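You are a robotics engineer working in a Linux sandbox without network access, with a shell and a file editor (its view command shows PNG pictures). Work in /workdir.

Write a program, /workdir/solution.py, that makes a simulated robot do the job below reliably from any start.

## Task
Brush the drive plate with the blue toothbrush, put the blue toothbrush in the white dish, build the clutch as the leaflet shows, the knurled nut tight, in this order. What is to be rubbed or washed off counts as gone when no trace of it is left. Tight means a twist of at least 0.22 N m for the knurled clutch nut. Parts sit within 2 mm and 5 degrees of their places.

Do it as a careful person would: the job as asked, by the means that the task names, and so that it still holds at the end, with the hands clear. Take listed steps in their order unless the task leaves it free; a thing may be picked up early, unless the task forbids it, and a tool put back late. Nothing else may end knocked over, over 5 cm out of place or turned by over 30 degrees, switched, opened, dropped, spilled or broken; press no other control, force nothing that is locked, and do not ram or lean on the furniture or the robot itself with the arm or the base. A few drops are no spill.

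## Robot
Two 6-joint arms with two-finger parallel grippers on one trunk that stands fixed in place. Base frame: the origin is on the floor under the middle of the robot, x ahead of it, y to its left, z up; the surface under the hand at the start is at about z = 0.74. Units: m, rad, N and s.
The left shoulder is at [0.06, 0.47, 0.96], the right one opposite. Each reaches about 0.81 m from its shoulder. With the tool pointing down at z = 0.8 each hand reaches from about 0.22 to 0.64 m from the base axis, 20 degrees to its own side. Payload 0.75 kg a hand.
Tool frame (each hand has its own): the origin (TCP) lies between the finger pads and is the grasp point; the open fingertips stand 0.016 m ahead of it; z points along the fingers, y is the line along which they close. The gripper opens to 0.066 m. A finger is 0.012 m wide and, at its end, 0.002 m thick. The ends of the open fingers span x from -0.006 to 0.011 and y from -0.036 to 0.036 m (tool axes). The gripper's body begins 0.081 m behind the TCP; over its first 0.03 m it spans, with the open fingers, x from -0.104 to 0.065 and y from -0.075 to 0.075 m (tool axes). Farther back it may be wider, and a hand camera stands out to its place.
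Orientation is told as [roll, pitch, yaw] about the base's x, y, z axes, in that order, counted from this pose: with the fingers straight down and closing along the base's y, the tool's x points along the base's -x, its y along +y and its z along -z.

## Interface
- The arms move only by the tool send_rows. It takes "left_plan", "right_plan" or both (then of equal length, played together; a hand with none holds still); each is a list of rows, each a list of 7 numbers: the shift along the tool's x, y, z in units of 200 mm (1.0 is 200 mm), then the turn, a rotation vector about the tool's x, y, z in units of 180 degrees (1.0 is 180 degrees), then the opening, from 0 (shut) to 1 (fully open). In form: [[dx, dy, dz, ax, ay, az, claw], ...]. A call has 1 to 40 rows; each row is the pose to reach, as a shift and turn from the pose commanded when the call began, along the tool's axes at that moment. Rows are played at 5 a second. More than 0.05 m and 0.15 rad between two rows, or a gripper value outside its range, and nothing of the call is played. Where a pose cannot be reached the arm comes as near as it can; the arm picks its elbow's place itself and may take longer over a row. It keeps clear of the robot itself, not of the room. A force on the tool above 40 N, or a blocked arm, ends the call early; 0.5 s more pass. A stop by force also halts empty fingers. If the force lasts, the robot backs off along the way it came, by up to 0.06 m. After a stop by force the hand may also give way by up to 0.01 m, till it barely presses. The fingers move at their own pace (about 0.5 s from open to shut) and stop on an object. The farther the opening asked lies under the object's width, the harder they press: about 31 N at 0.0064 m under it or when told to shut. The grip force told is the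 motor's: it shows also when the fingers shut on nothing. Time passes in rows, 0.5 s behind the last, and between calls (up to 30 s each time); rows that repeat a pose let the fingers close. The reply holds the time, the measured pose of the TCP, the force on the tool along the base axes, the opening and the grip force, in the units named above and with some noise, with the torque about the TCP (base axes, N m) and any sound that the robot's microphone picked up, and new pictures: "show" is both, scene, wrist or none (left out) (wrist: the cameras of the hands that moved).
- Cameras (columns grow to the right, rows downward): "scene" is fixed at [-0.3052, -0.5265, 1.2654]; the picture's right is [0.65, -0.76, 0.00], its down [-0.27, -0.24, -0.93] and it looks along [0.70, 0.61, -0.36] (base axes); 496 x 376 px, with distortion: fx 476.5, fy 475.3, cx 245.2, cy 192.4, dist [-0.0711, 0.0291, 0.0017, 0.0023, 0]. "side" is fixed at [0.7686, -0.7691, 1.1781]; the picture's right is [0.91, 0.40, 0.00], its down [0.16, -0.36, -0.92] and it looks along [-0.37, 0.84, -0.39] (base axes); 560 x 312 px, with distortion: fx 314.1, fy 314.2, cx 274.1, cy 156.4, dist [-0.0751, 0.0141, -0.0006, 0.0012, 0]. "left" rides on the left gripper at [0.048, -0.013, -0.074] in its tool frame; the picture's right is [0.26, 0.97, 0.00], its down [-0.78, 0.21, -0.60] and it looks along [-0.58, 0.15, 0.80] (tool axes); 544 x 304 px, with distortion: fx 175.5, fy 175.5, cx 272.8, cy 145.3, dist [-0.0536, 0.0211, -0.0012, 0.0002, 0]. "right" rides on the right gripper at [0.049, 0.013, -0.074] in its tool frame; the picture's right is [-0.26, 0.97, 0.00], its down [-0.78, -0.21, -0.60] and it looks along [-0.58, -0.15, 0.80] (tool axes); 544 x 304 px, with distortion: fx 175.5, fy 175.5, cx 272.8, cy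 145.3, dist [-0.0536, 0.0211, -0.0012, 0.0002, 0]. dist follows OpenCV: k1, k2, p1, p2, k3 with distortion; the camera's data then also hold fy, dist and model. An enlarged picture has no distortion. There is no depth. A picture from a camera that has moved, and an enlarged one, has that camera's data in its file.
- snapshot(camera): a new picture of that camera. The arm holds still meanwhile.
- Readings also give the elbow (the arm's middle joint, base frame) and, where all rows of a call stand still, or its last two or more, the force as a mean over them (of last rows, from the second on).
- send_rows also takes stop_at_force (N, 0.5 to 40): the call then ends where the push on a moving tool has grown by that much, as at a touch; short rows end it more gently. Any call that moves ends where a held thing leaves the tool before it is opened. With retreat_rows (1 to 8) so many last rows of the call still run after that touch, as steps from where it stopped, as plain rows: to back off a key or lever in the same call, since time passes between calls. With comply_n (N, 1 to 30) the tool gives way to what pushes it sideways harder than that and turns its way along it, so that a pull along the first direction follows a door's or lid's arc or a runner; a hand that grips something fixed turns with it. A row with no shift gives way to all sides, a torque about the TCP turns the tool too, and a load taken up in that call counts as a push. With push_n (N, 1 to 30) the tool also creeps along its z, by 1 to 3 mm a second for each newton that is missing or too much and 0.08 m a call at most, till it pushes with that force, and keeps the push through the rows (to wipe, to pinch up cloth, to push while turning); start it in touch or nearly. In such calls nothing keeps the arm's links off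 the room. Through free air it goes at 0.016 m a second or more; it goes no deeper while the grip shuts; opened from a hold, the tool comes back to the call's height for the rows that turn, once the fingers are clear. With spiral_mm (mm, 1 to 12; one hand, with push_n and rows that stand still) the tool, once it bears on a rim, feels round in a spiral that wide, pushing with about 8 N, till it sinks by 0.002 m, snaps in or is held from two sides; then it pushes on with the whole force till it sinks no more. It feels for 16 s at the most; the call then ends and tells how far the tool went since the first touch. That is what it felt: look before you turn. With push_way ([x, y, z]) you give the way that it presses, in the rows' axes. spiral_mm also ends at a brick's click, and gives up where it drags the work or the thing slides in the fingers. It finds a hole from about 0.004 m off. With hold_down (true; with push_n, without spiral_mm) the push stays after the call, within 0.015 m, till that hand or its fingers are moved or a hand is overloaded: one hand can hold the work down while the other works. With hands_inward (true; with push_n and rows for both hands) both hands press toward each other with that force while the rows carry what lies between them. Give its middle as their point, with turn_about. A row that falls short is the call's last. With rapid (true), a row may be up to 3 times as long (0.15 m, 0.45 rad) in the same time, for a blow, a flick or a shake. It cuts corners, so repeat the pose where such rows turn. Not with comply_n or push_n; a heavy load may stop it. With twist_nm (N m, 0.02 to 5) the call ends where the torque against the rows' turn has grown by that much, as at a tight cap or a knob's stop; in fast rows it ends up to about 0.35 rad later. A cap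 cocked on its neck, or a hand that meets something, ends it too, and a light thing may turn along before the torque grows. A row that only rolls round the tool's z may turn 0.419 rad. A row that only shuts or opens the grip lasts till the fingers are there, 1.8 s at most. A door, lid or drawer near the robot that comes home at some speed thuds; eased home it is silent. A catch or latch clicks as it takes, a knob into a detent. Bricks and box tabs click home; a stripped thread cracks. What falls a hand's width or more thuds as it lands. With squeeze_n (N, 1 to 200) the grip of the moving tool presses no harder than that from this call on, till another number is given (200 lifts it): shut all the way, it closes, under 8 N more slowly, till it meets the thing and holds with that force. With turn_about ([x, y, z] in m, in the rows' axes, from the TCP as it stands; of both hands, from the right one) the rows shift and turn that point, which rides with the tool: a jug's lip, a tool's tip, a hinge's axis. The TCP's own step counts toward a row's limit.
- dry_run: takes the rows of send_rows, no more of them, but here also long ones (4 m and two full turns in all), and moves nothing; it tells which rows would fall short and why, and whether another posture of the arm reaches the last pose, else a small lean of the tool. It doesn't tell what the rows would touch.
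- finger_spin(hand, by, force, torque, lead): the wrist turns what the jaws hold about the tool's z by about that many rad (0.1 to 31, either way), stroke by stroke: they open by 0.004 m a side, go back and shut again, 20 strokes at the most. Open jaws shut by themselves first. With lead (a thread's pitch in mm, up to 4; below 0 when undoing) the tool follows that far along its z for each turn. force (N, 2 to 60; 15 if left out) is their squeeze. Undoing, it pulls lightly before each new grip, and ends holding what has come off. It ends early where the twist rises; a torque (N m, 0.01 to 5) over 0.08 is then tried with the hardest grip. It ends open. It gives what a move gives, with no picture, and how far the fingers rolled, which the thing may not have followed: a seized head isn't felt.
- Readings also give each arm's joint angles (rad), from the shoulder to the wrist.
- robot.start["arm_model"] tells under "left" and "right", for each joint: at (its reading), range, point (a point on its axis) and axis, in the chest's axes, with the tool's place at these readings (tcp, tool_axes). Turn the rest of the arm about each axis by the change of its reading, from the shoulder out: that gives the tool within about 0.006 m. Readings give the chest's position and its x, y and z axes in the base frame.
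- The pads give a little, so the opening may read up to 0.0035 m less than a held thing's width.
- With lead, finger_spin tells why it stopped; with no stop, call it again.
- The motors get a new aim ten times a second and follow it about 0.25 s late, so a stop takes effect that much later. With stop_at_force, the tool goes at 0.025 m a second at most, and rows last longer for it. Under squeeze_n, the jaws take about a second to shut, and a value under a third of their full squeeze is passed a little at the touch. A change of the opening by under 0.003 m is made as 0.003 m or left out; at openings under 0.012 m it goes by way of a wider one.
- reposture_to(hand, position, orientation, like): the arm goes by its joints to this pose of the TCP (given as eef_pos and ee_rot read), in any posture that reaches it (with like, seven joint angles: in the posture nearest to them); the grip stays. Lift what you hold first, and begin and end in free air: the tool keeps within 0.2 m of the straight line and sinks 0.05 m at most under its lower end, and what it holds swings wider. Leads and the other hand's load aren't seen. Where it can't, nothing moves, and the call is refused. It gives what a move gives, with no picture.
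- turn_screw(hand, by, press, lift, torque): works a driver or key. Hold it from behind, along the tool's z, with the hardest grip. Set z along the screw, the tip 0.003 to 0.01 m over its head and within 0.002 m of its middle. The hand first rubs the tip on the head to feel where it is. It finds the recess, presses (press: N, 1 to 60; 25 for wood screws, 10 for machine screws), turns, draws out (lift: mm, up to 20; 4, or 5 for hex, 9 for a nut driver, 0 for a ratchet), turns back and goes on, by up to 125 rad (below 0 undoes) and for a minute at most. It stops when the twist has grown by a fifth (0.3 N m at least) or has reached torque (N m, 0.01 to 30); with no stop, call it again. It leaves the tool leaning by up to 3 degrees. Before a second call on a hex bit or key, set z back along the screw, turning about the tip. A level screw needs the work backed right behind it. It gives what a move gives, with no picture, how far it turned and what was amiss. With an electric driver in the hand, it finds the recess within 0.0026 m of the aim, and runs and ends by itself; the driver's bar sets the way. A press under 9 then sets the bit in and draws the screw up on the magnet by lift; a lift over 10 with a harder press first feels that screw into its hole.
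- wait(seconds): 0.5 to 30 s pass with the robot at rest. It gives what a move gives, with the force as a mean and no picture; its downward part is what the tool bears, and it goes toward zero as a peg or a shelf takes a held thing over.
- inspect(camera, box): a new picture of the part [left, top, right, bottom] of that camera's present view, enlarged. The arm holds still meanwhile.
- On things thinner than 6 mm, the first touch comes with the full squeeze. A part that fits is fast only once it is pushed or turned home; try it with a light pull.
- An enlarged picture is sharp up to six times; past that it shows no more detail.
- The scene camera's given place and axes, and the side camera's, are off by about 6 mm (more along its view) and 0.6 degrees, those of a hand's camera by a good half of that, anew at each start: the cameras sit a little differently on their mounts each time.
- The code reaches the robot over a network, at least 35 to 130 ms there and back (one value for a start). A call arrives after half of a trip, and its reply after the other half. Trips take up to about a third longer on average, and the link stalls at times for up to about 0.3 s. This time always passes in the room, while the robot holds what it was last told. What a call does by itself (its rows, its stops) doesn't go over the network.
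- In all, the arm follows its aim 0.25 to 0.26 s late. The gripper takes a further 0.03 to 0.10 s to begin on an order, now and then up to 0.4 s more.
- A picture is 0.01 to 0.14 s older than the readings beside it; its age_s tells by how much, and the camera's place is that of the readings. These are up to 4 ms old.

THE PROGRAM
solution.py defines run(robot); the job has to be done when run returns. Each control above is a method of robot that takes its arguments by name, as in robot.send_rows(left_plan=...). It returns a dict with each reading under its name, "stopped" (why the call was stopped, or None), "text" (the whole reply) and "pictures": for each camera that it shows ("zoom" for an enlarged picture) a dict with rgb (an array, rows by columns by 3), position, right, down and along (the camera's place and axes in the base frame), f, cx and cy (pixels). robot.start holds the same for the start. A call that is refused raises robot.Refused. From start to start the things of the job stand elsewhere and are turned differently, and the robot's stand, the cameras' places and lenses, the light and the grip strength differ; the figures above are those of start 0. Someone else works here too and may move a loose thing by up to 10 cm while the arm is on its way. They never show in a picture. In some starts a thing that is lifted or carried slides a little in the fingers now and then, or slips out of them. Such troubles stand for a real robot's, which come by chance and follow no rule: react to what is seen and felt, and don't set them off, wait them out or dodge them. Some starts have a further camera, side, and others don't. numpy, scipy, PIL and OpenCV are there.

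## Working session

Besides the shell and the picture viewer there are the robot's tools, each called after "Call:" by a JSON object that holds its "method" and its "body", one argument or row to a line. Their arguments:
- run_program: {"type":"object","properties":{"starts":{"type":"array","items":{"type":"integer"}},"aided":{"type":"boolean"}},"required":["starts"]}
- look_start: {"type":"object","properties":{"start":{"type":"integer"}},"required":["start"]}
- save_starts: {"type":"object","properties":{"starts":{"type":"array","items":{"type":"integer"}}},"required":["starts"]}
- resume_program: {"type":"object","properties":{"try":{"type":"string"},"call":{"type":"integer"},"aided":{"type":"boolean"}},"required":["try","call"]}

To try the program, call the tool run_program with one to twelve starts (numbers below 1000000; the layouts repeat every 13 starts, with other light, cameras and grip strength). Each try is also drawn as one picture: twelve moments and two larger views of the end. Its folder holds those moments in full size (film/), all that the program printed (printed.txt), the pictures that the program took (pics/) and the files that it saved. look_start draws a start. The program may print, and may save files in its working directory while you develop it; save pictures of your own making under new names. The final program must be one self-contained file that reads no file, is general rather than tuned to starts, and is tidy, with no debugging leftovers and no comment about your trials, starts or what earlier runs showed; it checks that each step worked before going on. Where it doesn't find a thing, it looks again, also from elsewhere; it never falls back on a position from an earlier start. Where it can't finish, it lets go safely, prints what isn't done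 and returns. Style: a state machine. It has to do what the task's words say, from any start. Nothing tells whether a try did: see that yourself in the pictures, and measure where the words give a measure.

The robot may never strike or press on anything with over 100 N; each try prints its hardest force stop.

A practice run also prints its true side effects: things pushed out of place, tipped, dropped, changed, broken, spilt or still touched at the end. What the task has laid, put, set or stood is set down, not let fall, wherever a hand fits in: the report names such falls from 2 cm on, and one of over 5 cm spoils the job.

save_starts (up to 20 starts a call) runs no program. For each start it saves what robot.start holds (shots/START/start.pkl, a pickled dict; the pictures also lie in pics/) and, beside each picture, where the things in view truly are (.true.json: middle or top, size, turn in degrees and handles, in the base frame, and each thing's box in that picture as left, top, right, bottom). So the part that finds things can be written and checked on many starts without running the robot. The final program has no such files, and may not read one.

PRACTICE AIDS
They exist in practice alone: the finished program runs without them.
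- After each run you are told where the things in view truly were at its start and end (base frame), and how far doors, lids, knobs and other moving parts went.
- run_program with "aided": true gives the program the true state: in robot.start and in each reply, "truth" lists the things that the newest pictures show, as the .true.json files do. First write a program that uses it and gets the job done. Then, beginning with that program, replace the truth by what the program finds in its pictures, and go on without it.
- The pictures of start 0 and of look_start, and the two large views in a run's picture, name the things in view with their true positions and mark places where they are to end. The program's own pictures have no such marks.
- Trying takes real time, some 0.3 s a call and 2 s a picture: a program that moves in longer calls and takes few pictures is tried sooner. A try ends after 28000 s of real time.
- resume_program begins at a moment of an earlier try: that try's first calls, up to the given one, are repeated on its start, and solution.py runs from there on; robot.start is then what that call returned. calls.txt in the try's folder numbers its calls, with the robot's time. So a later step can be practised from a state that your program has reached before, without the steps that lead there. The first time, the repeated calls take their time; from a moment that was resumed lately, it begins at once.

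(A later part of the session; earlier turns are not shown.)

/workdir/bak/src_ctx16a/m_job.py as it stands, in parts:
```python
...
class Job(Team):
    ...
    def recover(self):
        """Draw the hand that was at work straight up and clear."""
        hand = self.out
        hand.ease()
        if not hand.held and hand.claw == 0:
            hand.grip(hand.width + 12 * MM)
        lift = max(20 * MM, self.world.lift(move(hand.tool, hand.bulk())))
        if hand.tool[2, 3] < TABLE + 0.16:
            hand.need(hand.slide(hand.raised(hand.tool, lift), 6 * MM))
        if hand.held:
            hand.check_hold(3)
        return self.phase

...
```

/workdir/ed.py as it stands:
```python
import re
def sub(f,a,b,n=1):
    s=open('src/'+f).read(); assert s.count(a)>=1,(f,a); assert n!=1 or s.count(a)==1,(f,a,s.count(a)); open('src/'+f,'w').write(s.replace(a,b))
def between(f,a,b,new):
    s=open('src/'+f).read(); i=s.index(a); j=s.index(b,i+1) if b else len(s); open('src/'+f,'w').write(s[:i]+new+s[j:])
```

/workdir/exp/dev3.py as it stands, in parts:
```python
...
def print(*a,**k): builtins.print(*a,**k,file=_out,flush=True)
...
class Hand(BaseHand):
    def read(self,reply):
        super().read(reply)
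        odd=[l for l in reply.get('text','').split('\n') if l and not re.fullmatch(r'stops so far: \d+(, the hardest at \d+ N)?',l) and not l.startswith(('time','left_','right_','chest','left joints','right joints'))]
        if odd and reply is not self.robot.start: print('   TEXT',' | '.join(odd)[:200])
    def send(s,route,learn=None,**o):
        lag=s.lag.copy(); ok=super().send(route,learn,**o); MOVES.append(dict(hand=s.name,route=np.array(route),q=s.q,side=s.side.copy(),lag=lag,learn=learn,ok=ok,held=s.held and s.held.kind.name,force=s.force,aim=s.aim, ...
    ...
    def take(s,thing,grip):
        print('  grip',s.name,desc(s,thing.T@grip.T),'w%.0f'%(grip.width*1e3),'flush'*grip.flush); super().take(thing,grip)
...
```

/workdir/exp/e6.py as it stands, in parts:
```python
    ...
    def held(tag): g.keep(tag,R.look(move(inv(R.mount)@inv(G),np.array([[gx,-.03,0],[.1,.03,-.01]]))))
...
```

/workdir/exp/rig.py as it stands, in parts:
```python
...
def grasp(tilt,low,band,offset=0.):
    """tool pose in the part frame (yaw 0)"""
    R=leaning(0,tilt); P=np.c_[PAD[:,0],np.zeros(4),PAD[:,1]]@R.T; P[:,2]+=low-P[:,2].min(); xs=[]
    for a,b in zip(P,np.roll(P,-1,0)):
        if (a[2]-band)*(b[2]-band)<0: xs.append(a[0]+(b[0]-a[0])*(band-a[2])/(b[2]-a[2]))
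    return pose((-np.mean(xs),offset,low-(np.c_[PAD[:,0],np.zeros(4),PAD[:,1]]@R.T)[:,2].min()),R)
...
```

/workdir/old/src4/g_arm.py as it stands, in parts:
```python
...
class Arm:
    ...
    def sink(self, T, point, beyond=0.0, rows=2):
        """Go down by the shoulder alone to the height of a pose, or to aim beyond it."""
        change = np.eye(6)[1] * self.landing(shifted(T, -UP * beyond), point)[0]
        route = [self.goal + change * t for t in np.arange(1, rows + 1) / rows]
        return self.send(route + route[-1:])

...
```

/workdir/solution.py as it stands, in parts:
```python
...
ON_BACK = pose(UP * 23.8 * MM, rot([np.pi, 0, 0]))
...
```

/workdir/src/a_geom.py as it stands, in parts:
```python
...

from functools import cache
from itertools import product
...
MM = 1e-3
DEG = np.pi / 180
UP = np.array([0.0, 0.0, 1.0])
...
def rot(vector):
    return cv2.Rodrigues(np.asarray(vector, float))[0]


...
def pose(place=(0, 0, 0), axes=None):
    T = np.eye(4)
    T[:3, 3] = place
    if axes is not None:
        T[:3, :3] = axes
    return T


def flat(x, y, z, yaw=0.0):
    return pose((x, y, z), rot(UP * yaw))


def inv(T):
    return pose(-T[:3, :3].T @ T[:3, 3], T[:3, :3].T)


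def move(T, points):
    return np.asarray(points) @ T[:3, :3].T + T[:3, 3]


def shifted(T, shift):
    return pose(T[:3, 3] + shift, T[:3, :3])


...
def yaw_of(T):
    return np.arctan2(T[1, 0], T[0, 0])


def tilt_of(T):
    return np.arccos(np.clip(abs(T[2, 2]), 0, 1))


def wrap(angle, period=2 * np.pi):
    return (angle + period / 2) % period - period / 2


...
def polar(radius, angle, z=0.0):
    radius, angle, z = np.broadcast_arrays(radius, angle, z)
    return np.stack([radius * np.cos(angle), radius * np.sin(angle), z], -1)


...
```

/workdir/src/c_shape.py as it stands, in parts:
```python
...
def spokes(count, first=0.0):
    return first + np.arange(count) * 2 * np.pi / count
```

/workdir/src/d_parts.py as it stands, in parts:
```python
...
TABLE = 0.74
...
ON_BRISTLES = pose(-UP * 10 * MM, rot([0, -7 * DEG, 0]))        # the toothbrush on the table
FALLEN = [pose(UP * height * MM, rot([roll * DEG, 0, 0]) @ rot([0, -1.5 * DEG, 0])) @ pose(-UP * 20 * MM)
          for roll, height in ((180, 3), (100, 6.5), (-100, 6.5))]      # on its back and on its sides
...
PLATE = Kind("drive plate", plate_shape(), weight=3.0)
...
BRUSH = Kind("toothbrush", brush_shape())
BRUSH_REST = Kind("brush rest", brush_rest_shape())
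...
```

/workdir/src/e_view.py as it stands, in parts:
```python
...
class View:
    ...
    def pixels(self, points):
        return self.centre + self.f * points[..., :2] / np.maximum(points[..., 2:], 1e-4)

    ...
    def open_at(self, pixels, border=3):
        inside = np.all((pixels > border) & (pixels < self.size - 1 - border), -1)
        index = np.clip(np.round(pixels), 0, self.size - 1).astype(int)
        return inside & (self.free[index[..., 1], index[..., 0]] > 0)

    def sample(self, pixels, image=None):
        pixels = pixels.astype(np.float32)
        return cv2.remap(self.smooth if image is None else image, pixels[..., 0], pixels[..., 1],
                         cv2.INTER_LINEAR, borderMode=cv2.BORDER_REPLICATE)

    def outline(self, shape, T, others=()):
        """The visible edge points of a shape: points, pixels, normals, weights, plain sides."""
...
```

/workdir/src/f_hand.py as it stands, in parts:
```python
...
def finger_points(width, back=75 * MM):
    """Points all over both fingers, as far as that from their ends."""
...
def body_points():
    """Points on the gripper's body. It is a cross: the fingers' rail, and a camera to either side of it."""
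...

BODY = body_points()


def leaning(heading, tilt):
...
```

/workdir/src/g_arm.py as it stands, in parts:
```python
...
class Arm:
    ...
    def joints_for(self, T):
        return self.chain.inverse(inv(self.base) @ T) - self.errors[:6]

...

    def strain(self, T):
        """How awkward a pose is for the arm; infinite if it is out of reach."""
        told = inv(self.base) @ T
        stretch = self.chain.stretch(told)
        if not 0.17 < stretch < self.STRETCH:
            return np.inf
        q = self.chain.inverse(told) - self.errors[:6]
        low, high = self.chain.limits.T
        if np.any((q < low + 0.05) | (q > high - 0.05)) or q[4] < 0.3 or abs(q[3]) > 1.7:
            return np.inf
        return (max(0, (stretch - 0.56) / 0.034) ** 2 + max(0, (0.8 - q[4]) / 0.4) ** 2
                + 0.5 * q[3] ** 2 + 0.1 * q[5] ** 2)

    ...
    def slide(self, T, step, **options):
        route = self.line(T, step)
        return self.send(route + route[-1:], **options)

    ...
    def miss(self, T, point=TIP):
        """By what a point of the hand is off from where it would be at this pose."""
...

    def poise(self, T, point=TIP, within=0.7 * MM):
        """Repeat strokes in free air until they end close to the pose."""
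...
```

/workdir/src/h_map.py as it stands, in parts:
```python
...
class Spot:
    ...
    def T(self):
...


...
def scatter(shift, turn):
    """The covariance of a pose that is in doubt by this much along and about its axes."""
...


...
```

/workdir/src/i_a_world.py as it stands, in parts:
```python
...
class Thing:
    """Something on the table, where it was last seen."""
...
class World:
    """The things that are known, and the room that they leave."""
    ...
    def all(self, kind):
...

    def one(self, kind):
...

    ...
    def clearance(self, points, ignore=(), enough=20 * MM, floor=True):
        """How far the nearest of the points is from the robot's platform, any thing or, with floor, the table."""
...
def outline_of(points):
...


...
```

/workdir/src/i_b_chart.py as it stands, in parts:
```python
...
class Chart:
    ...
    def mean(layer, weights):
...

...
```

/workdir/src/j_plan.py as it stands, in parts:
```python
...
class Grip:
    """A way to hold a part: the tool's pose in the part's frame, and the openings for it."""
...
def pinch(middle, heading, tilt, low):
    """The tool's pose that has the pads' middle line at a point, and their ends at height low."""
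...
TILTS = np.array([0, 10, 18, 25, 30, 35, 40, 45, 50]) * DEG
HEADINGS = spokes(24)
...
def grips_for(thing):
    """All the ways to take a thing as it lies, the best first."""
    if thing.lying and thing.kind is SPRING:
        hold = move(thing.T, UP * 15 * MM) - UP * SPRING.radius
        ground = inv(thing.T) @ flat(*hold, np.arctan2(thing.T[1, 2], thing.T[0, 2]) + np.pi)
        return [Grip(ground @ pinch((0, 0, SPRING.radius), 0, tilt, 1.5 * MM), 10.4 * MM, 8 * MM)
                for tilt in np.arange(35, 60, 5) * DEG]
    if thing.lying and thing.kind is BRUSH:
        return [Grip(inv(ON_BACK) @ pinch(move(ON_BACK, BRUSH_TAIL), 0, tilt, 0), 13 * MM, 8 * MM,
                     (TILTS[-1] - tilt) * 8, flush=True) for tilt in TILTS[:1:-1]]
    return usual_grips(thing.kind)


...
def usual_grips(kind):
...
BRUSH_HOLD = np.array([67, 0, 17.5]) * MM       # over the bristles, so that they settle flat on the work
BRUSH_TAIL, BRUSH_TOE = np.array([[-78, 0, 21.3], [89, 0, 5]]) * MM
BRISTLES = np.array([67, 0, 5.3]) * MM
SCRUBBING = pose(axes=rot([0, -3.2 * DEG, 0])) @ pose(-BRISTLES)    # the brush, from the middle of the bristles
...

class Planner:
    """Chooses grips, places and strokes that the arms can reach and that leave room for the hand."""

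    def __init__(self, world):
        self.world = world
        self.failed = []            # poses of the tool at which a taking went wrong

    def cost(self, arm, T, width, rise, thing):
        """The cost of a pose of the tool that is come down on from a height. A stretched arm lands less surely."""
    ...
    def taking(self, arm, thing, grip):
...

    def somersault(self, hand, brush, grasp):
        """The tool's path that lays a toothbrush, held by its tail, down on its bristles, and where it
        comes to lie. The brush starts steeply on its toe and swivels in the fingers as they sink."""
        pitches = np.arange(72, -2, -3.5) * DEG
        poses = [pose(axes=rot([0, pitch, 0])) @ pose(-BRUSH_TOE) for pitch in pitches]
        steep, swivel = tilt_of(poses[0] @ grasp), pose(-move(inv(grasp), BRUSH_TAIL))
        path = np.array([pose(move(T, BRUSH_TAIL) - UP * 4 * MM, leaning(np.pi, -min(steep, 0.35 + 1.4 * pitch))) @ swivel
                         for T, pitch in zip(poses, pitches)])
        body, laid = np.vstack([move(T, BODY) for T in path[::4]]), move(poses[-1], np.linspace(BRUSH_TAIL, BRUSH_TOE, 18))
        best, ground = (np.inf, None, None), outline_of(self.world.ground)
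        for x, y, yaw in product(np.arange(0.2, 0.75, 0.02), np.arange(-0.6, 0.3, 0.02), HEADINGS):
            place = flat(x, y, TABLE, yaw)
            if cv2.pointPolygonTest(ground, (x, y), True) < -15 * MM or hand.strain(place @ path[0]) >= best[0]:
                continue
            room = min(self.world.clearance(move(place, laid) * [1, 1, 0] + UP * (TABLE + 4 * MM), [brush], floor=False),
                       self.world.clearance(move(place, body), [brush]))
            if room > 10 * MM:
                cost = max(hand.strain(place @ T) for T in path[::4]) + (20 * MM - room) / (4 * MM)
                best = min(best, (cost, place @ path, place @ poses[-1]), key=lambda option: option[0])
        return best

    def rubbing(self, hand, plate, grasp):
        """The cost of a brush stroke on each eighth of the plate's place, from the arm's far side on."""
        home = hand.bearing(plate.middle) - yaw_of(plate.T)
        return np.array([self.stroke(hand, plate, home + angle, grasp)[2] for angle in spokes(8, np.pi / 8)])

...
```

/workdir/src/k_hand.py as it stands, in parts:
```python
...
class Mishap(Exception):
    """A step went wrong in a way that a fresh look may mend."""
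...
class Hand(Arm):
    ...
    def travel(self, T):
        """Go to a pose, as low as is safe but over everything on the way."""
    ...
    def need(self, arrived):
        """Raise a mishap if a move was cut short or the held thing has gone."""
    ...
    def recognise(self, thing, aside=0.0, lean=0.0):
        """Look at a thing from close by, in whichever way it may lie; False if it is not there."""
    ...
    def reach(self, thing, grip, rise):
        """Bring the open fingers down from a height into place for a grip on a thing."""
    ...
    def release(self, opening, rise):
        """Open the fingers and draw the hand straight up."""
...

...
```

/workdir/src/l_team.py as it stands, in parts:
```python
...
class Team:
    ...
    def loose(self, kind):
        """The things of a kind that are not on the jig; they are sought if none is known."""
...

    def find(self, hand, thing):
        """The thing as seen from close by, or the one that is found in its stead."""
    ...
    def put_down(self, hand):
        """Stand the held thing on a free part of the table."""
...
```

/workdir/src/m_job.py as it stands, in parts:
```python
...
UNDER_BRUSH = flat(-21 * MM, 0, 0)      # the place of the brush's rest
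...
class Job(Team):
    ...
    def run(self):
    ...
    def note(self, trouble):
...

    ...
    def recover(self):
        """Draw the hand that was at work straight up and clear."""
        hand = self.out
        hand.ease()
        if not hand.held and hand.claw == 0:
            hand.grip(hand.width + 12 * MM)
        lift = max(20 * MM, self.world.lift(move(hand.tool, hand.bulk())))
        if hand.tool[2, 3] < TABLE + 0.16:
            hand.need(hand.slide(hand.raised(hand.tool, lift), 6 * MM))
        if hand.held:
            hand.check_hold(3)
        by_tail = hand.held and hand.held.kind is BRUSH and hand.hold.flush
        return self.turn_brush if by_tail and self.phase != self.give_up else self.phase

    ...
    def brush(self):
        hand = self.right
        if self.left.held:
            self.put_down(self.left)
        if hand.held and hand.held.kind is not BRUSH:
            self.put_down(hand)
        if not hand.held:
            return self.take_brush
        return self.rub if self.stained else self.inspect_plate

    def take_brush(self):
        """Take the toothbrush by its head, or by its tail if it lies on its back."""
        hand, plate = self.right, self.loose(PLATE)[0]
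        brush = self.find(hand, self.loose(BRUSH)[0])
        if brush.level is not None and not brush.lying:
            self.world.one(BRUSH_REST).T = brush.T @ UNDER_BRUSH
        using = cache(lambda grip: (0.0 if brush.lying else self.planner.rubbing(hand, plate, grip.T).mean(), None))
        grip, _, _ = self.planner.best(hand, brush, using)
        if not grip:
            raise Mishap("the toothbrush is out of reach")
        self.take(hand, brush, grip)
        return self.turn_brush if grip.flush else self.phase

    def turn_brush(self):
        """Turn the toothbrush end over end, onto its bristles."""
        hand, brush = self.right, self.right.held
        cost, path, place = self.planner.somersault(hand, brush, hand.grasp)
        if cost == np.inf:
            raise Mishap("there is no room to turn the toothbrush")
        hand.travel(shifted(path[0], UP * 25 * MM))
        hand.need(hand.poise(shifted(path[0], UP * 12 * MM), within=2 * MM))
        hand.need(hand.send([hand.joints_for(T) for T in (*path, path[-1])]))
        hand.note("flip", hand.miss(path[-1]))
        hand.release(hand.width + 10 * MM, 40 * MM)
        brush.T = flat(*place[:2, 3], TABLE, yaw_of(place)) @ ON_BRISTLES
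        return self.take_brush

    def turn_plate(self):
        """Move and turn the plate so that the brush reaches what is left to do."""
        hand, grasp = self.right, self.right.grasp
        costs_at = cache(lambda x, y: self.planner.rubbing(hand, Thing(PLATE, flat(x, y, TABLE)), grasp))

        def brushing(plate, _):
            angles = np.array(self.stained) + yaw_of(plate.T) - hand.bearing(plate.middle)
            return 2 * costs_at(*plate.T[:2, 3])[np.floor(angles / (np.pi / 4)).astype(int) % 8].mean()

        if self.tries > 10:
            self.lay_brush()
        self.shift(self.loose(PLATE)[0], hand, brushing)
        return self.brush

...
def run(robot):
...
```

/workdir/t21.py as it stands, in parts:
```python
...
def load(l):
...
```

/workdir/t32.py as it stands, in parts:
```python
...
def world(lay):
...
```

```bash
cd /workdir && cat > e1.py <<'E'
from ed import *
between('j_plan.py','''        return [Grip(inv(ON_BACK) @ pinch''','''    return usual_grips(thing.kind)''','''        head = move(thing.T, BRUSH_HEAD) * [1, 1, 0]
        ground = inv(thing.T) @ flat(*head[:2], TABLE, yaw_of(thing.T))
        return [Grip(ground @ pinch(UP * 7 * MM, heading, tilt, 0), 13 * MM, 8 * MM, flush=True)
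                for tilt in TILTS[:5:2] for heading in spokes(2)]
''')
sub('j_plan.py','''BRUSH_TAIL, BRUSH_TOE = np.array([[-78, 0, 21.3], [89, 0, 5]]) * MM''','''BRUSH_HEAD, BRUSH_TAIL = np.array([[70, 0, 13], [-95, 0, 22]]) * MM''')
sub('j_plan.py','''class Planner:''','''def righting_path(grasp):
    """The tool's poses that lay a fallen toothbrush on its bristles, with its head at the origin.
    From its side it is rolled. From its back it is stood on its tail, just past the upright,
    and swivels in the fingers as they sink."""
    if abs(grasp[2, 1]) > 0.7:
        axes = rot([0, -4 * DEG, 0]) @ rot([-54 * DEG * np.sign(grasp[1, 2]), 0, 0])
        return np.array([pose(UP * 15 * MM, axes) @ pose(-BRUSH_HEAD) @ grasp])
    pitches = np.linspace(78, 8, 22) * DEG
    poses = [pose((-0.165, 0, 0), rot([0, -pitch, 0])) @ pose(-BRUSH_TAIL) for pitch in pitches]
    axes = (poses[0] @ grasp)[:3, :3]
    tilt = np.arctan2(-axes[0, 2], -axes[2, 2])
    return np.array([pose(move(T, BRUSH_HEAD) - UP * 5 * MM * np.sin(pitch), rot([0, -tilt * max(0, 1 - pitch / 1.25), 0]) @ axes)
                     @ pose(-move(inv(grasp), BRUSH_HEAD)) for T, pitch in zip(poses, pitches)])


class Planner:''')
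between('j_plan.py','    def somersault','    def rubbing','''    def righting(self, hand, brush, grasp):
        """The cost of laying a fallen toothbrush on its bristles, and the best place for its head."""
        path, again = righting_path(grasp)[::3], pose(-BRUSH_HEAD * [1, 0, 0]) @ ON_BRISTLES @ usual_grips(BRUSH)[0].T
        body = np.vstack([move(T, np.r_[BODY, finger_points(20 * MM)[::8]]) for T in path]) + UP * 3 * MM
        laid = np.linspace((-0.175, 0, 4 * MM), (0.03, 0, 4 * MM), 18)
        best, ground = (np.inf, None), outline_of(self.world.ground)
        for x, y, yaw in product(np.arange(0.2, 0.75, 0.025), np.arange(-0.6, 0.3, 0.025), HEADINGS):
            place, cost = flat(x, y, TABLE, yaw), 0.0
            if min(cv2.pointPolygonTest(ground, end[:2], True) for end in move(place, laid[[0, -1]])) < -15 * MM:
                continue
            if any((cost := max(cost, hand.strain(place @ T))) >= best[0] for T in (again, *path)):
                continue
            room = min(self.world.clearance(move(place, points), [brush], floor=False) for points in (laid, body))
            if room > 8 * MM and cost + (20 * MM - room) / (4 * MM) < best[0]:
                best = cost + (20 * MM - room) / (4 * MM), place
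        return best

''')
between('m_job.py','    def take_brush','    def turn_plate','''    def take_brush(self):
        hand, plate = self.right, self.loose(PLATE)[0]
        brush = self.find(hand, self.loose(BRUSH)[0])
        if brush.level is not None and not brush.lying:
            self.world.one(BRUSH_REST).T = brush.T @ UNDER_BRUSH
        using = cache(lambda grip: self.planner.righting(hand, brush, grip.T) if brush.lying
                      else (self.planner.rubbing(hand, plate, grip.T).mean(), None))
        grip, place, _ = self.planner.best(hand, brush, using)
        if not grip:
            raise Mishap("the toothbrush is out of reach")
        self.take(hand, brush, grip)
        return self.phase if place is None else partial(self.right_brush, place)

    def right_brush(self, place):
        """Lay a toothbrush that had fallen over down on its bristles."""
        hand, brush = self.right, self.right.held
        path = place @ righting_path(hand.grasp)
        hand.travel(shifted(path[0], UP * 25 * MM))
        hand.need(hand.poise(shifted(path[0], UP * 12 * MM), within=2 * MM))
        hand.need(hand.slide(path[0], 4 * MM))
        hand.need(hand.send([hand.joints_for(T) for T in (*path, path[-1])], squeeze_n=8))
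        hand.note("flip", hand.miss(path[-1]))
        hand.release(hand.width + 8 * MM, 0)
        brush.T = place @ pose(-BRUSH_HEAD * [1, 0, 0]) @ ON_BRISTLES
        hand.need(hand.slide(hand.tool @ pose(-UP * 30 * MM), 6 * MM))
        return self.take_brush

''')
sub('m_job.py','''        by_tail = hand.held and hand.held.kind is BRUSH and hand.hold.flush
        return self.turn_brush if by_tail and self.phase != self.give_up else self.phase''','''        return self.phase''')
sub('m_job.py','''        if hand.held and hand.held.kind is not BRUSH:
            self.put_down(hand)''','''        if hand.held and hand.held.kind is not BRUSH:
            self.put_down(hand)''')
sub('a_geom.py','from functools import cache','from functools import cache, partial')
E
python3 e1.py && cat > t32b.py <<'E'
from t32 import *
for lay in map(int,sys.argv[1:]):
    m,w=world(lay); h=Hand(m,'right',w); P=Planner(w); b=w.one(BRUSH); T0=b.T; o=[]; t=time.time()
    for F in FALLEN[:2]:
      for d in ((0,.06),(0,-.06)):
        b.T=shifted(T0,np.r_[d,0])@F
        if w.clearance(move(b.T,np.linspace(BRUSH_TAIL,BRUSH_HEAD,18))*[1,1,0]+UP*(TABLE+.004),[b],floor=False)<.007: o.append('x'); continue
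        g,p,c=P.best(h,b,cache(lambda g:P.righting(h,b,g.T)))
        o.append('-' if g is None else 't%.0f h%.0f c%.1f (%d,%d,%d) q%s'%(tilt_of(b.T@g.T)/DEG,np.arctan2(-(b.T@g.T)[0,1],(b.T@g.T)[1,1])/DEG,c,*(p[:2,3]*1e3),yaw_of(p)/DEG,np.round(h.joints_for(p@righting_path(g.T)[0])[3:],1))); break
    print(lay,*o,'%.0fs'%(time.time()-t),flush=True)
E
nproc; for l in "0 1 2" "3 4 5" "6 7 8" "9 10 11 12"; do python3 t32b.py $l & done; wait
```

```text
2
9 x x x x 0s
3 x x x x 0s
6 x t0 h17 c3.5 (375,-249,-59) q[ 1.6  1.8 -2.7] x t0 h16 c1.9 (499,-249,14) q[-0.7  1.4  0.8] 9s
0 x t18 h179 c8.0 (499,-124,-75) q[1.6 1.3 1. ] x t0 h-2 c3.4 (399,-174,-150) q[0.9 1.1 2.5] 11s
4 - t18 h4 c4.2 (350,-74,-150) q[0.8 1.4 2.8] 11s
5 - t30 h-9 c6.3 (399,-24,150) q[1.5 0.8 3. ] 4s
1 t0 h-172 c8.8 (399,-199,105) q[-1.3  2.1 -0.7] t18 h7 c5.4 (424,-174,165) q[1.2 1.  2.7] 9s
7 t0 h-2 c4.5 (449,-99,135) q[-1.7  1.8  2.2] t0 h-3 c3.6 (399,-124,-120) q[0.6 1.6 2.5] 11s
10 t18 h178 c3.0 (424,-149,-15) q[1.1 2.1 0.8] t0 h-3 c2.6 (424,-124,-120) q[0.6 1.7 2.5] 20s
11 - t18 h-3 c2.7 (350,75,75) q[-1.1  0.9  0.7] 5s
12 x x x x 0s
2 x t0 h-8 c4.6 (449,-174,-30) q[ 1.4  2.1 -2.2] x t0 h-9 c3.2 (350,-99,90) q[-1.4  0.7  0.9] 7s
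8 t0 h7 c5.9 (324,-224,105) q[-1.1  2.1  2.7] t18 h6 c2.3 (549,-224,14) q[-1.   1.2  0.9] 8s
```

```bash
cd /workdir && cat src/b_kin.py | sed -n 1,50p; cat > t32c.py <<'E'
from t32 import *
import collections
for lay in map(int,sys.argv[1:]):
    m,w=world(lay); h=Hand(m,'right',w); P=Planner(w); b=w.one(BRUSH); T0=b.T; b.T=shifted(T0,np.r_[0,.06,0])@FALLEN[0]
    print(lay,T0[:3,3],yaw_of(T0)/DEG)
    for g in grips_for(b):
        path=righting_path(g.T); again=pose(-BRUSH_HEAD * [1, 0, 0]) @ ON_BRISTLES @ usual_grips(BRUSH)[0].T; n=collections.Counter()
        for x, y, yaw in product(np.arange(0.25, 0.6, 0.05), np.arange(-0.3, 0.1, 0.05), HEADINGS):
            pl=flat(x,y,TABLE,yaw); a=h.strain(pl@again)<np.inf; s=[h.strain(pl@T)<np.inf for T in path[::3]]
            n['again']+=a; n['first']+=s[0]; n['path']+=all(s); n['both']+=all(s) and a
        print('  t%.0f h%.0f'%(tilt_of(b.T@g.T)/DEG,np.arctan2(-(b.T@g.T)[0,1],(b.T@g.T)[1,1])/DEG),'take %.1f'%P.taking(h,b,g),dict(n),P.righting(h,b,g.T)[0])
E
python3 t32c.py 11 4
```

```text
# ----------------------------------------------------------------------------- kinematics

class Chain:
    """The joints of one arm, from the model that the robot gives of itself."""

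    JOINTS = [0, 1, 3, 4, 5, 6]

    def __init__(self, model, chest):
        at = np.array(model["at"])[self.JOINTS]
        self.limits = np.array(model["range"])[self.JOINTS]
        self.axes = unit(np.array(model["axis"])[self.JOINTS])
        self.points = np.array(model["point"])[self.JOINTS] + chest
        self.tool = pose(np.array(model["tcp"]) + chest,
                         Rotation.from_matrix(np.array(model["tool_axes"]).T).as_matrix())
        self.tool, self.points, self.axes = self.forward(-at)
        self.shoulder = self.points[1]
        self.upper = self.points[2] - self.shoulder
        self.fore = length(self.points[4] - self.points[2])
        self.hand = length(self.tool[:3, 3] - self.points[4])

    def forward(self, q):
        """The tool's pose, and a point on and the axis of each joint."""
        T, points, axes = np.eye(4), [], []
        for angle, point, axis in zip(q, self.points, self.axes):
            points.append(move(T, point))
            axes.append(T[:3, :3] @ axis)
            R = rot(axis * angle)
            T = T @ pose(point - R @ point, R)
        return T @ self.tool, np.array(points), np.array(axes)

    def stretch(self, T):
        """The wrist's distance from the shoulder."""
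        return length(T[:3, 3] - self.hand * T[:3, 2] - self.shoulder)

    def inverse(self, T):
        """The joint angles for a pose, with the elbow up and the wrist bent down."""
        w = T[:3, 3] - self.hand * T[:3, 2] - self.shoulder
        a, b, d = length(self.upper), self.fore, length(w)
        bend = np.arccos(np.clip((d * d - a * a - b * b) / (2 * a * b), -1, 1))
        lean = np.arctan2(self.upper[0], self.upper[2])
        aim = np.arctan2(np.hypot(w[0], w[1]), w[2])
        swing = np.arctan2(w[1], w[0])
        pitch = aim - np.arctan2(b * np.sin(bend), a + b * np.cos(bend)) - lean
        forearm = rot(UP * swing) @ rot([0, pitch + bend + lean, 0])
        M = forearm.T @ T[:3, :3] @ self.tool[:3, :3].T
        q = np.array([swing, pitch, bend + lean, np.arctan2(M[1, 2], M[0, 2]),
                      np.arccos(np.clip(M[2, 2], -1, 1)), np.arctan2(M[2, 1], -M[2, 0])])
        return q * np.sign(self.axes[np.arange(6), [2, 1, 1, 2, 1, 2]])

11 [ 0.41 -0.11  0.74] -2.0
  t0 h-2 take inf {'again': np.int64(1023), 'first': np.int64(183), 'path': 177, 'both': np.int64(177)} 3.943537808756179
  t0 h178 take 6.5 {'again': np.int64(1023), 'first': np.int64(192), 'path': 189, 'both': np.int64(184)} inf
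  t18 h-2 take 1.8 {'again': np.int64(1023), 'first': np.int64(17), 'path': 16, 'both': np.int64(16)} inf
  t18 h178 take inf {'again': np.int64(1023), 'first': np.int64(399), 'path': 391, 'both': np.int64(380)} 1.176080720778658
  t30 h-2 take 2.0 {'again': np.int64(1023), 'first': 0, 'path': 0, 'both': 0} inf
  t30 h178 take inf {'again': np.int64(1023), 'first': np.int64(568), 'path': 525, 'both': np.int64(498)} 0.9422031526261372
4 [ 0.38 -0.13  0.74] 5.0
  t0 h5 take 2.4 {'again': np.int64(1023), 'first': np.int64(182), 'path': 177, 'both': np.int64(177)} inf
  t0 h-175 take 2.8 {'again': np.int64(1023), 'first': np.int64(192), 'path': 189, 'both': np.int64(184)} inf
  t18 h5 take 1.7 {'again': np.int64(1023), 'first': np.int64(17), 'path': 16, 'both': np.int64(16)} inf
  t18 h-175 take inf {'again': np.int64(1023), 'first': np.int64(399), 'path': 391, 'both': np.int64(380)} 1.2815433118087238
  t30 h5 take 2.2 {'again': np.int64(1023), 'first': 0, 'path': 0, 'both': 0} inf
  t30 h-175 take inf {'again': np.int64(1023), 'first': np.int64(568), 'path': 525, 'both': np.int64(498)} 1.0358799230691977
```

```bash
cd /workdir && cat > e1.py <<'E'
from ed import *
sub('g_arm.py','''    def strain(self, T):
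        """How awkward a pose is for the arm; infinite if it is out of reach."""''','''    def strain(self, T, twist=1.7):
        """How awkward a pose is for the arm; infinite if it is out of reach or twists the forearm too far."""''')
sub('g_arm.py','abs(q[3]) > 1.7','abs(q[3]) > twist')
sub('j_plan.py','np.linspace(78, 8, 22)','np.linspace(82, 8, 24)')
sub('j_plan.py','hand.strain(place @ T))) >= best[0]','hand.strain(place @ T, 2.3))) >= best[0]')
sub('j_plan.py','np.r_[BODY, finger_points(20 * MM)[::8]]','np.r_[finger_points(20 * MM)[::8], BODY, WRIST]')
sub('j_plan.py','''laid[[0, -1]])) < -15 * MM''','''laid[[0, -1]])) < -25 * MM''')
sub('j_plan.py','np.arange(0.2, 0.75, 0.025), np.arange(-0.6, 0.3, 0.025)','np.arange(0.2, 0.75, 0.02), np.arange(-0.6, 0.3, 0.02)')
sub('f_hand.py','''BODY = body_points()
''','''BODY = body_points()
WRIST = polar(50 * MM, spokes(8), np.arange(-0.26, -0.1, 0.03)[:, None]).reshape(-1, 3)
''')
E
python3 e1.py; sed -i 's/for F in FALLEN\[:2\]/for F in FALLEN[:1]/; s/for d in ((0,.06),(0,-.06))/for d in ((0,.06),(0,-.06),(.03,.09),(-.06,.05),(-.06,-.05),(.0,-.09))/' t32b.py; for l in "0 1 2 3 4 5" "6 7 8 9 10 11 12"; do python3 t32b.py $l & done; wait
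```

```text
6 x t0 h17 c3.4 (399,-259,-59) q[ 1.5  1.8 -2.6] 5s
0 x t0 h-1 c3.8 (499,-119,-75) q[ 1.9  1.4 -2.2] 6s
1 t18 h8 c4.8 (379,-239,-90) q[ 2.2  1.9 -2.9] 5s
7 t0 h-2 c3.8 (459,-119,135) q[-1.7  1.7  2.2] 7s
2 x t0 h-8 c3.5 (419,-179,-45) q[ 1.5  1.9 -2.4] 5s
8 t0 h7 c3.6 (559,-219,-75) q[ 1.7  1.6 -2.2] 6s
9 x x x t18 h180 c3.2 (299,-119,105) q[-0.8  2.  -0.6] 8s
3 x x x t18 h177 c3.9 (539,-159,135) q[-1.5  1.4 -1.1] 10s
4 t0 h5 c4.4 (439,-59,150) q[-1.8  1.6  2.2] 6s
5 t18 h-8 c9.1 (339,-139,-75) q[ 2.2  1.8 -2.8] 2s
10 t18 h178 c3.0 (439,-159,-15) q[1.  2.1 0.8] 12s
11 t18 h-2 c5.7 (339,-259,-75) q[ 1.9  2.  -2.9] 4s
12 x x x x t18 h179 c3.6 (459,-59,150) q[-1.5  1.4 -1.1] 9s
```

```bash
cd /workdir && cat > e1.py <<'E'
from ed import *
between('j_plan.py','    def righting(self','    def rubbing','''    def righting(self, hand, brush, grasp):
        """The cost of laying a fallen toothbrush on its bristles, and the best place for its head."""
        path, again = righting_path(grasp)[::3], RIGHTED @ usual_grips(BRUSH)[0].T
        body = np.vstack([move(T, np.r_[BODY, WRIST]) for T in path])
        strip = np.mgrid[-175:31:12, -6:7:12, 4:5].reshape(3, -1).T * MM
        best, ground = (np.inf, None), outline_of(self.world.ground)
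        for x, y, yaw in product(np.arange(0.2, 0.75, 0.02), np.arange(-0.6, 0.3, 0.02), HEADINGS):
            place, cost = flat(x, y, TABLE, yaw), 0.0
            if (min(cv2.pointPolygonTest(ground, end[:2], True) for end in move(place, strip[[0, -1]])) < -25 * MM
                    or any((cost := max(cost, hand.strain(place @ T, 2.3))) >= best[0] for T in (again, *path))):
                continue
            room = min(self.world.clearance(move(place, strip), [brush], floor=False),
                       self.world.clearance(move(place, body), [brush]))
            if room > 6 * MM:
                best = min(best, (cost + (20 * MM - room) / (4 * MM), place), key=lambda option: option[0])
        return best

''')
sub('j_plan.py','''BRISTLES = np.array''','''RIGHTED = pose(-BRUSH_HEAD * [1, 0, 0]) @ ON_BRISTLES      # the brush on the table, from the middle of its head
BRISTLES = np.array''')
sub('m_job.py','place @ pose(-BRUSH_HEAD * [1, 0, 0]) @ ON_BRISTLES','place @ RIGHTED')
E
python3 e1.py; cat > t37.py <<'E'
from t32 import *
from t21 import load
m,w=world(11); b=w.one(BRUSH); T0=b.T
for F in FALLEN:
    b.T=T0@F
    print(*['%.0f/%.0f/%.0f'%(min(move(T,BODY)[:,2].min() for T in righting_path(g.T))*1e3,min(move(T,finger_points(.022))[:,2].min() for T in righting_path(g.T))*1e3,move(righting_path(g.T)[0]@inv(g.T),BRUSH.points)[:,2].min()*1e3) for g in grips_for(b)])
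class H(Hand):
    def __init__(s,l): s.world=World(); s.held=None; s.l=l; s.calibration=s; s.errors=np.zeros(17)
    def doubt(s,*a): return scatter(1*MM,.3*DEG)
    def camera(s,v): return s.l['cam']
    def view(s,*a): return True
    def picture(s,*a): return load(s.l)
    def bearing(s,p): return 0
rng=np.random.default_rng(0)
for run,idx in(('038_start89',(33,63,64,70,95)),('038_start78',(33,36,38,39,42)),('038_start67',(33,41,42,43)),('038_start70',(46,55,56,57,58,63,64)),('036_start89',(33,37,38,39,41))):
    D=pickle.load(open(f'runs/{run}/log.pkl','rb'))['log']
    for i in idx:
        l=D[i]; t=l['truth']; t=t if isinstance(t,list) else t['things']; t=[x for x in t if x['name']=='blue toothbrush'][0]; o=[]; t0=time.time()
        for flip in(0,1):
            th=Thing(BRUSH,flat(*(t['centre'][:2]+rng.normal(0,.004,2)),TABLE,(t['yaw']+rng.normal(0,3)+180*flip)*DEG),None); h=H(l); sh=[]; h.note=lambda *a: sh.append(a[3].share)
            ok=h.recognise(th); o.append('%d s%.2f roll %4.0f yaw %4.0f d%s'%(ok,sh[-1],np.arctan2(th.T[2,1],th.T[2,2])/DEG,wrap(yaw_of(th.T)-t['yaw']*DEG)/DEG,np.round((move(th.T,UP*.017)-t['centre'])*1e3).astype(int)))
        print(run[4:],i,'tilt',t['tilt'],*o,'%.1fs'%(time.time()-t0),sep=' | ')
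E
python3 t37.py
```

```text
68/4/-5 25/4/-5 38/5/-5 57/6/-5 25/6/-5 81/6/-5
18/0/1 17/1/1 10/1/1 16/1/1 2/1/1 10/1/1
18/0/1 17/1/1 10/1/1 16/1/1 2/1/1 10/1/1
start89 | 33 | tilt | 177 | 1 s0.99 roll   -2 yaw    1 d[-6  3  5] | 1 s0.99 roll   -2 yaw    1 d[-6  3  5] | 0.8s
start89 | 63 | tilt | 80 | 1 s0.58 roll  100 yaw   -3 d[-4 17  0] | 1 s0.69 roll  100 yaw   -1 d[-8 27  0] | 1.4s
start89 | 64 | tilt | 80 | 1 s0.84 roll  100 yaw   -1 d[-7 20  0] | 1 s0.86 roll  100 yaw   -1 d[-9 29  0] | 1.4s
start89 | 70 | tilt | 80 | 1 s0.83 roll  100 yaw   -2 d[-4  3  0] | 1 s0.77 roll  100 yaw   -2 d[-3  0  0] | 1.3s
start89 | 95 | tilt | 80 | 1 s0.97 roll  100 yaw   -1 d[-2  0  0] | 1 s0.97 roll  100 yaw   -1 d[-2  1  0] | 0.7s
start78 | 33 | tilt | 177 | 1 s1.00 roll   -2 yaw   -0 d[ 0 -1  6] | 1 s1.00 roll   -2 yaw   -0 d[ 0 -1  6] | 0.7s
start78 | 36 | tilt | 8 | 1 s0.59 roll  180 yaw    1 d[ -2  10 -13] | 1 s0.79 roll -180 yaw   -0 d[  6  -2 -12] | 1.6s
start78 | 38 | tilt | 8 | 1 s0.81 roll -180 yaw    1 d[  6   2 -12] | 1 s0.78 roll -180 yaw    0 d[  5   3 -11] | 1.8s
start78 | 39 | tilt | 8 | 0 s0.65 roll    0 yaw    1 d[ 7  5 -2] | 0 s0.51 roll    0 yaw -178 d[-5  0 -2] | 1.9s
start78 | 42 | tilt | 8 | 1 s0.87 roll  180 yaw    1 d[  7   1 -12] | 1 s0.81 roll  180 yaw    0 d[  5   3 -12] | 1.5s
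start67 | 33 | tilt | 177 | 1 s0.98 roll   -2 yaw    1 d[-5 -2  6] | 1 s0.98 roll   -2 yaw    1 d[-5 -2  6] | 0.8s
start67 | 41 | tilt | 80 | 1 s0.71 roll -100 yaw    1 d[-1 -2  1] | 1 s0.70 roll -100 yaw    1 d[-1 -2  1] | 1.4s
start67 | 42 | tilt | 80 | 1 s0.61 roll -100 yaw    2 d[ 10 -16   0] | 1 s0.73 roll -100 yaw    1 d[-1 -2  1] | 1.4s
start67 | 43 | tilt | 80 | 1 s0.71 roll -100 yaw    2 d[-1 -2  1] | 1 s0.51 roll -100 yaw -179 d[-3 10  0] | 1.4s
start70 | 46 | tilt | 80 | 1 s0.80 roll  100 yaw   -2 d[4 7 1] | 0 s0.42 roll    0 yaw -175 d[ 5 -3 10] | 1.5s
start70 | 55 | tilt | 80 | 1 s0.77 roll  100 yaw   -1 d[4 7 1] | 1 s0.73 roll  100 yaw   -1 d[4 6 1] | 1.4s
start70 | 56 | tilt | 80 | 1 s0.93 roll  100 yaw   -2 d[  5 -15   1] | 1 s0.96 roll  100 yaw   -2 d[  5 -12   1] | 1.0s
start70 | 57 | tilt | 80 | 1 s0.70 roll  100 yaw   -1 d[4 5 1] | 1 s0.64 roll  100 yaw   -1 d[4 4 0] | 1.6s
start70 | 58 | tilt | 80 | 0 s0.39 roll    0 yaw   -2 d[-9  2 10] | 1 s0.84 roll -100 yaw -179 d[  5 -19  -1] | 1.1s
start70 | 63 | tilt | 175 | 1 s0.99 roll    0 yaw   -0 d[2 3 1] | 1 s0.99 roll    1 yaw   -0 d[2 4 1] | 0.8s
start70 | 64 | tilt | 175 | 1 s0.75 roll    6 yaw    0 d[-13   7   5] | 1 s0.74 roll    6 yaw    0 d[-14   7   6] | 2.0s
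start89 | 33 | tilt | 177 | 1 s0.99 roll   -2 yaw    1 d[-6  3  5] | 1 s0.99 roll   -3 yaw    1 d[-6  3  5] | 0.8s
start89 | 37 | tilt | 3 | 1 s0.87 roll  180 yaw    0 d[-3  3 -2] | 1 s0.68 roll -180 yaw   -1 d[11  0 -2] | 1.5s
start89 | 38 | tilt | 3 | 1 s0.83 roll -180 yaw    1 d[-5  2 -1] | 0 s0.47 roll    0 yaw -179 d[ 2  1 10] | 1.2s
start89 | 39 | tilt | 3 | 1 s0.92 roll -180 yaw   -0 d[-3  3 -2] | 1 s0.91 roll -180 yaw   -1 d[-4  3 -1] | 1.2s
start89 | 41 | tilt | 2 | 1 s0.97 roll -180 yaw   -0 d[-3  3 -2] | 1 s0.97 roll  180 yaw   -1 d[-4  3 -1] | 1.2s
```

```bash
cd /workdir && cat > t38.py <<'E'
exec(open('t37.py').read().split('for run,idx')[0])
ims=[]
for run,i in(('038_start67',41),('038_start70',55),('038_start70',56),('038_start89',70),('038_start89',64),('036_start89',38)):
    l=pickle.load(open(f'runs/{run}/log.pkl','rb'))['log'][i]; t=l['truth']; t=t if isinstance(t,list) else t['things']; t=[x for x in t if x['name']=='blue toothbrush'][0]
    th=Thing(BRUSH,flat(*t['centre'][:2],TABLE,t['yaw']*DEG),None); h=H(l); h.recognise(th); v=load(l)
    T=flat(*move(th.T,UP*.02),yaw_of(th.T)); g=np.stack(np.meshgrid(np.arange(-120,120,.125),np.arange(16,-16,-.125),[0]),-1)[:,:,0]*MM
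    px=v.pixels(move(inv(l['cam'])@T,g)); im=(np.clip(v.sample(px,v.rgb)[:,:,::-1]*1.6,0,255)*v.open_at(px)[...,None]).astype(np.uint8).copy()
    P,px,_,w,_=v.outline(BRUSH.shape,inv(l['cam'])@th.T); C=inv(T)@l['cam']; P=move(C,P); e=C[:3,3]; P=e+(P-e)*(e[2]/(e[2]-P[:,2:]))
    for p in P[w>0]: cv2.circle(im,(int((p[0]*1e3+120)*8),int((16-p[1]*1e3)*8)),2,(0,255,255),-1)
    ims.append(im)
cv2.imwrite('v/a.png',np.vstack(ims))
E
python3 t38.py >/dev/null
```

```text
(no output)
```

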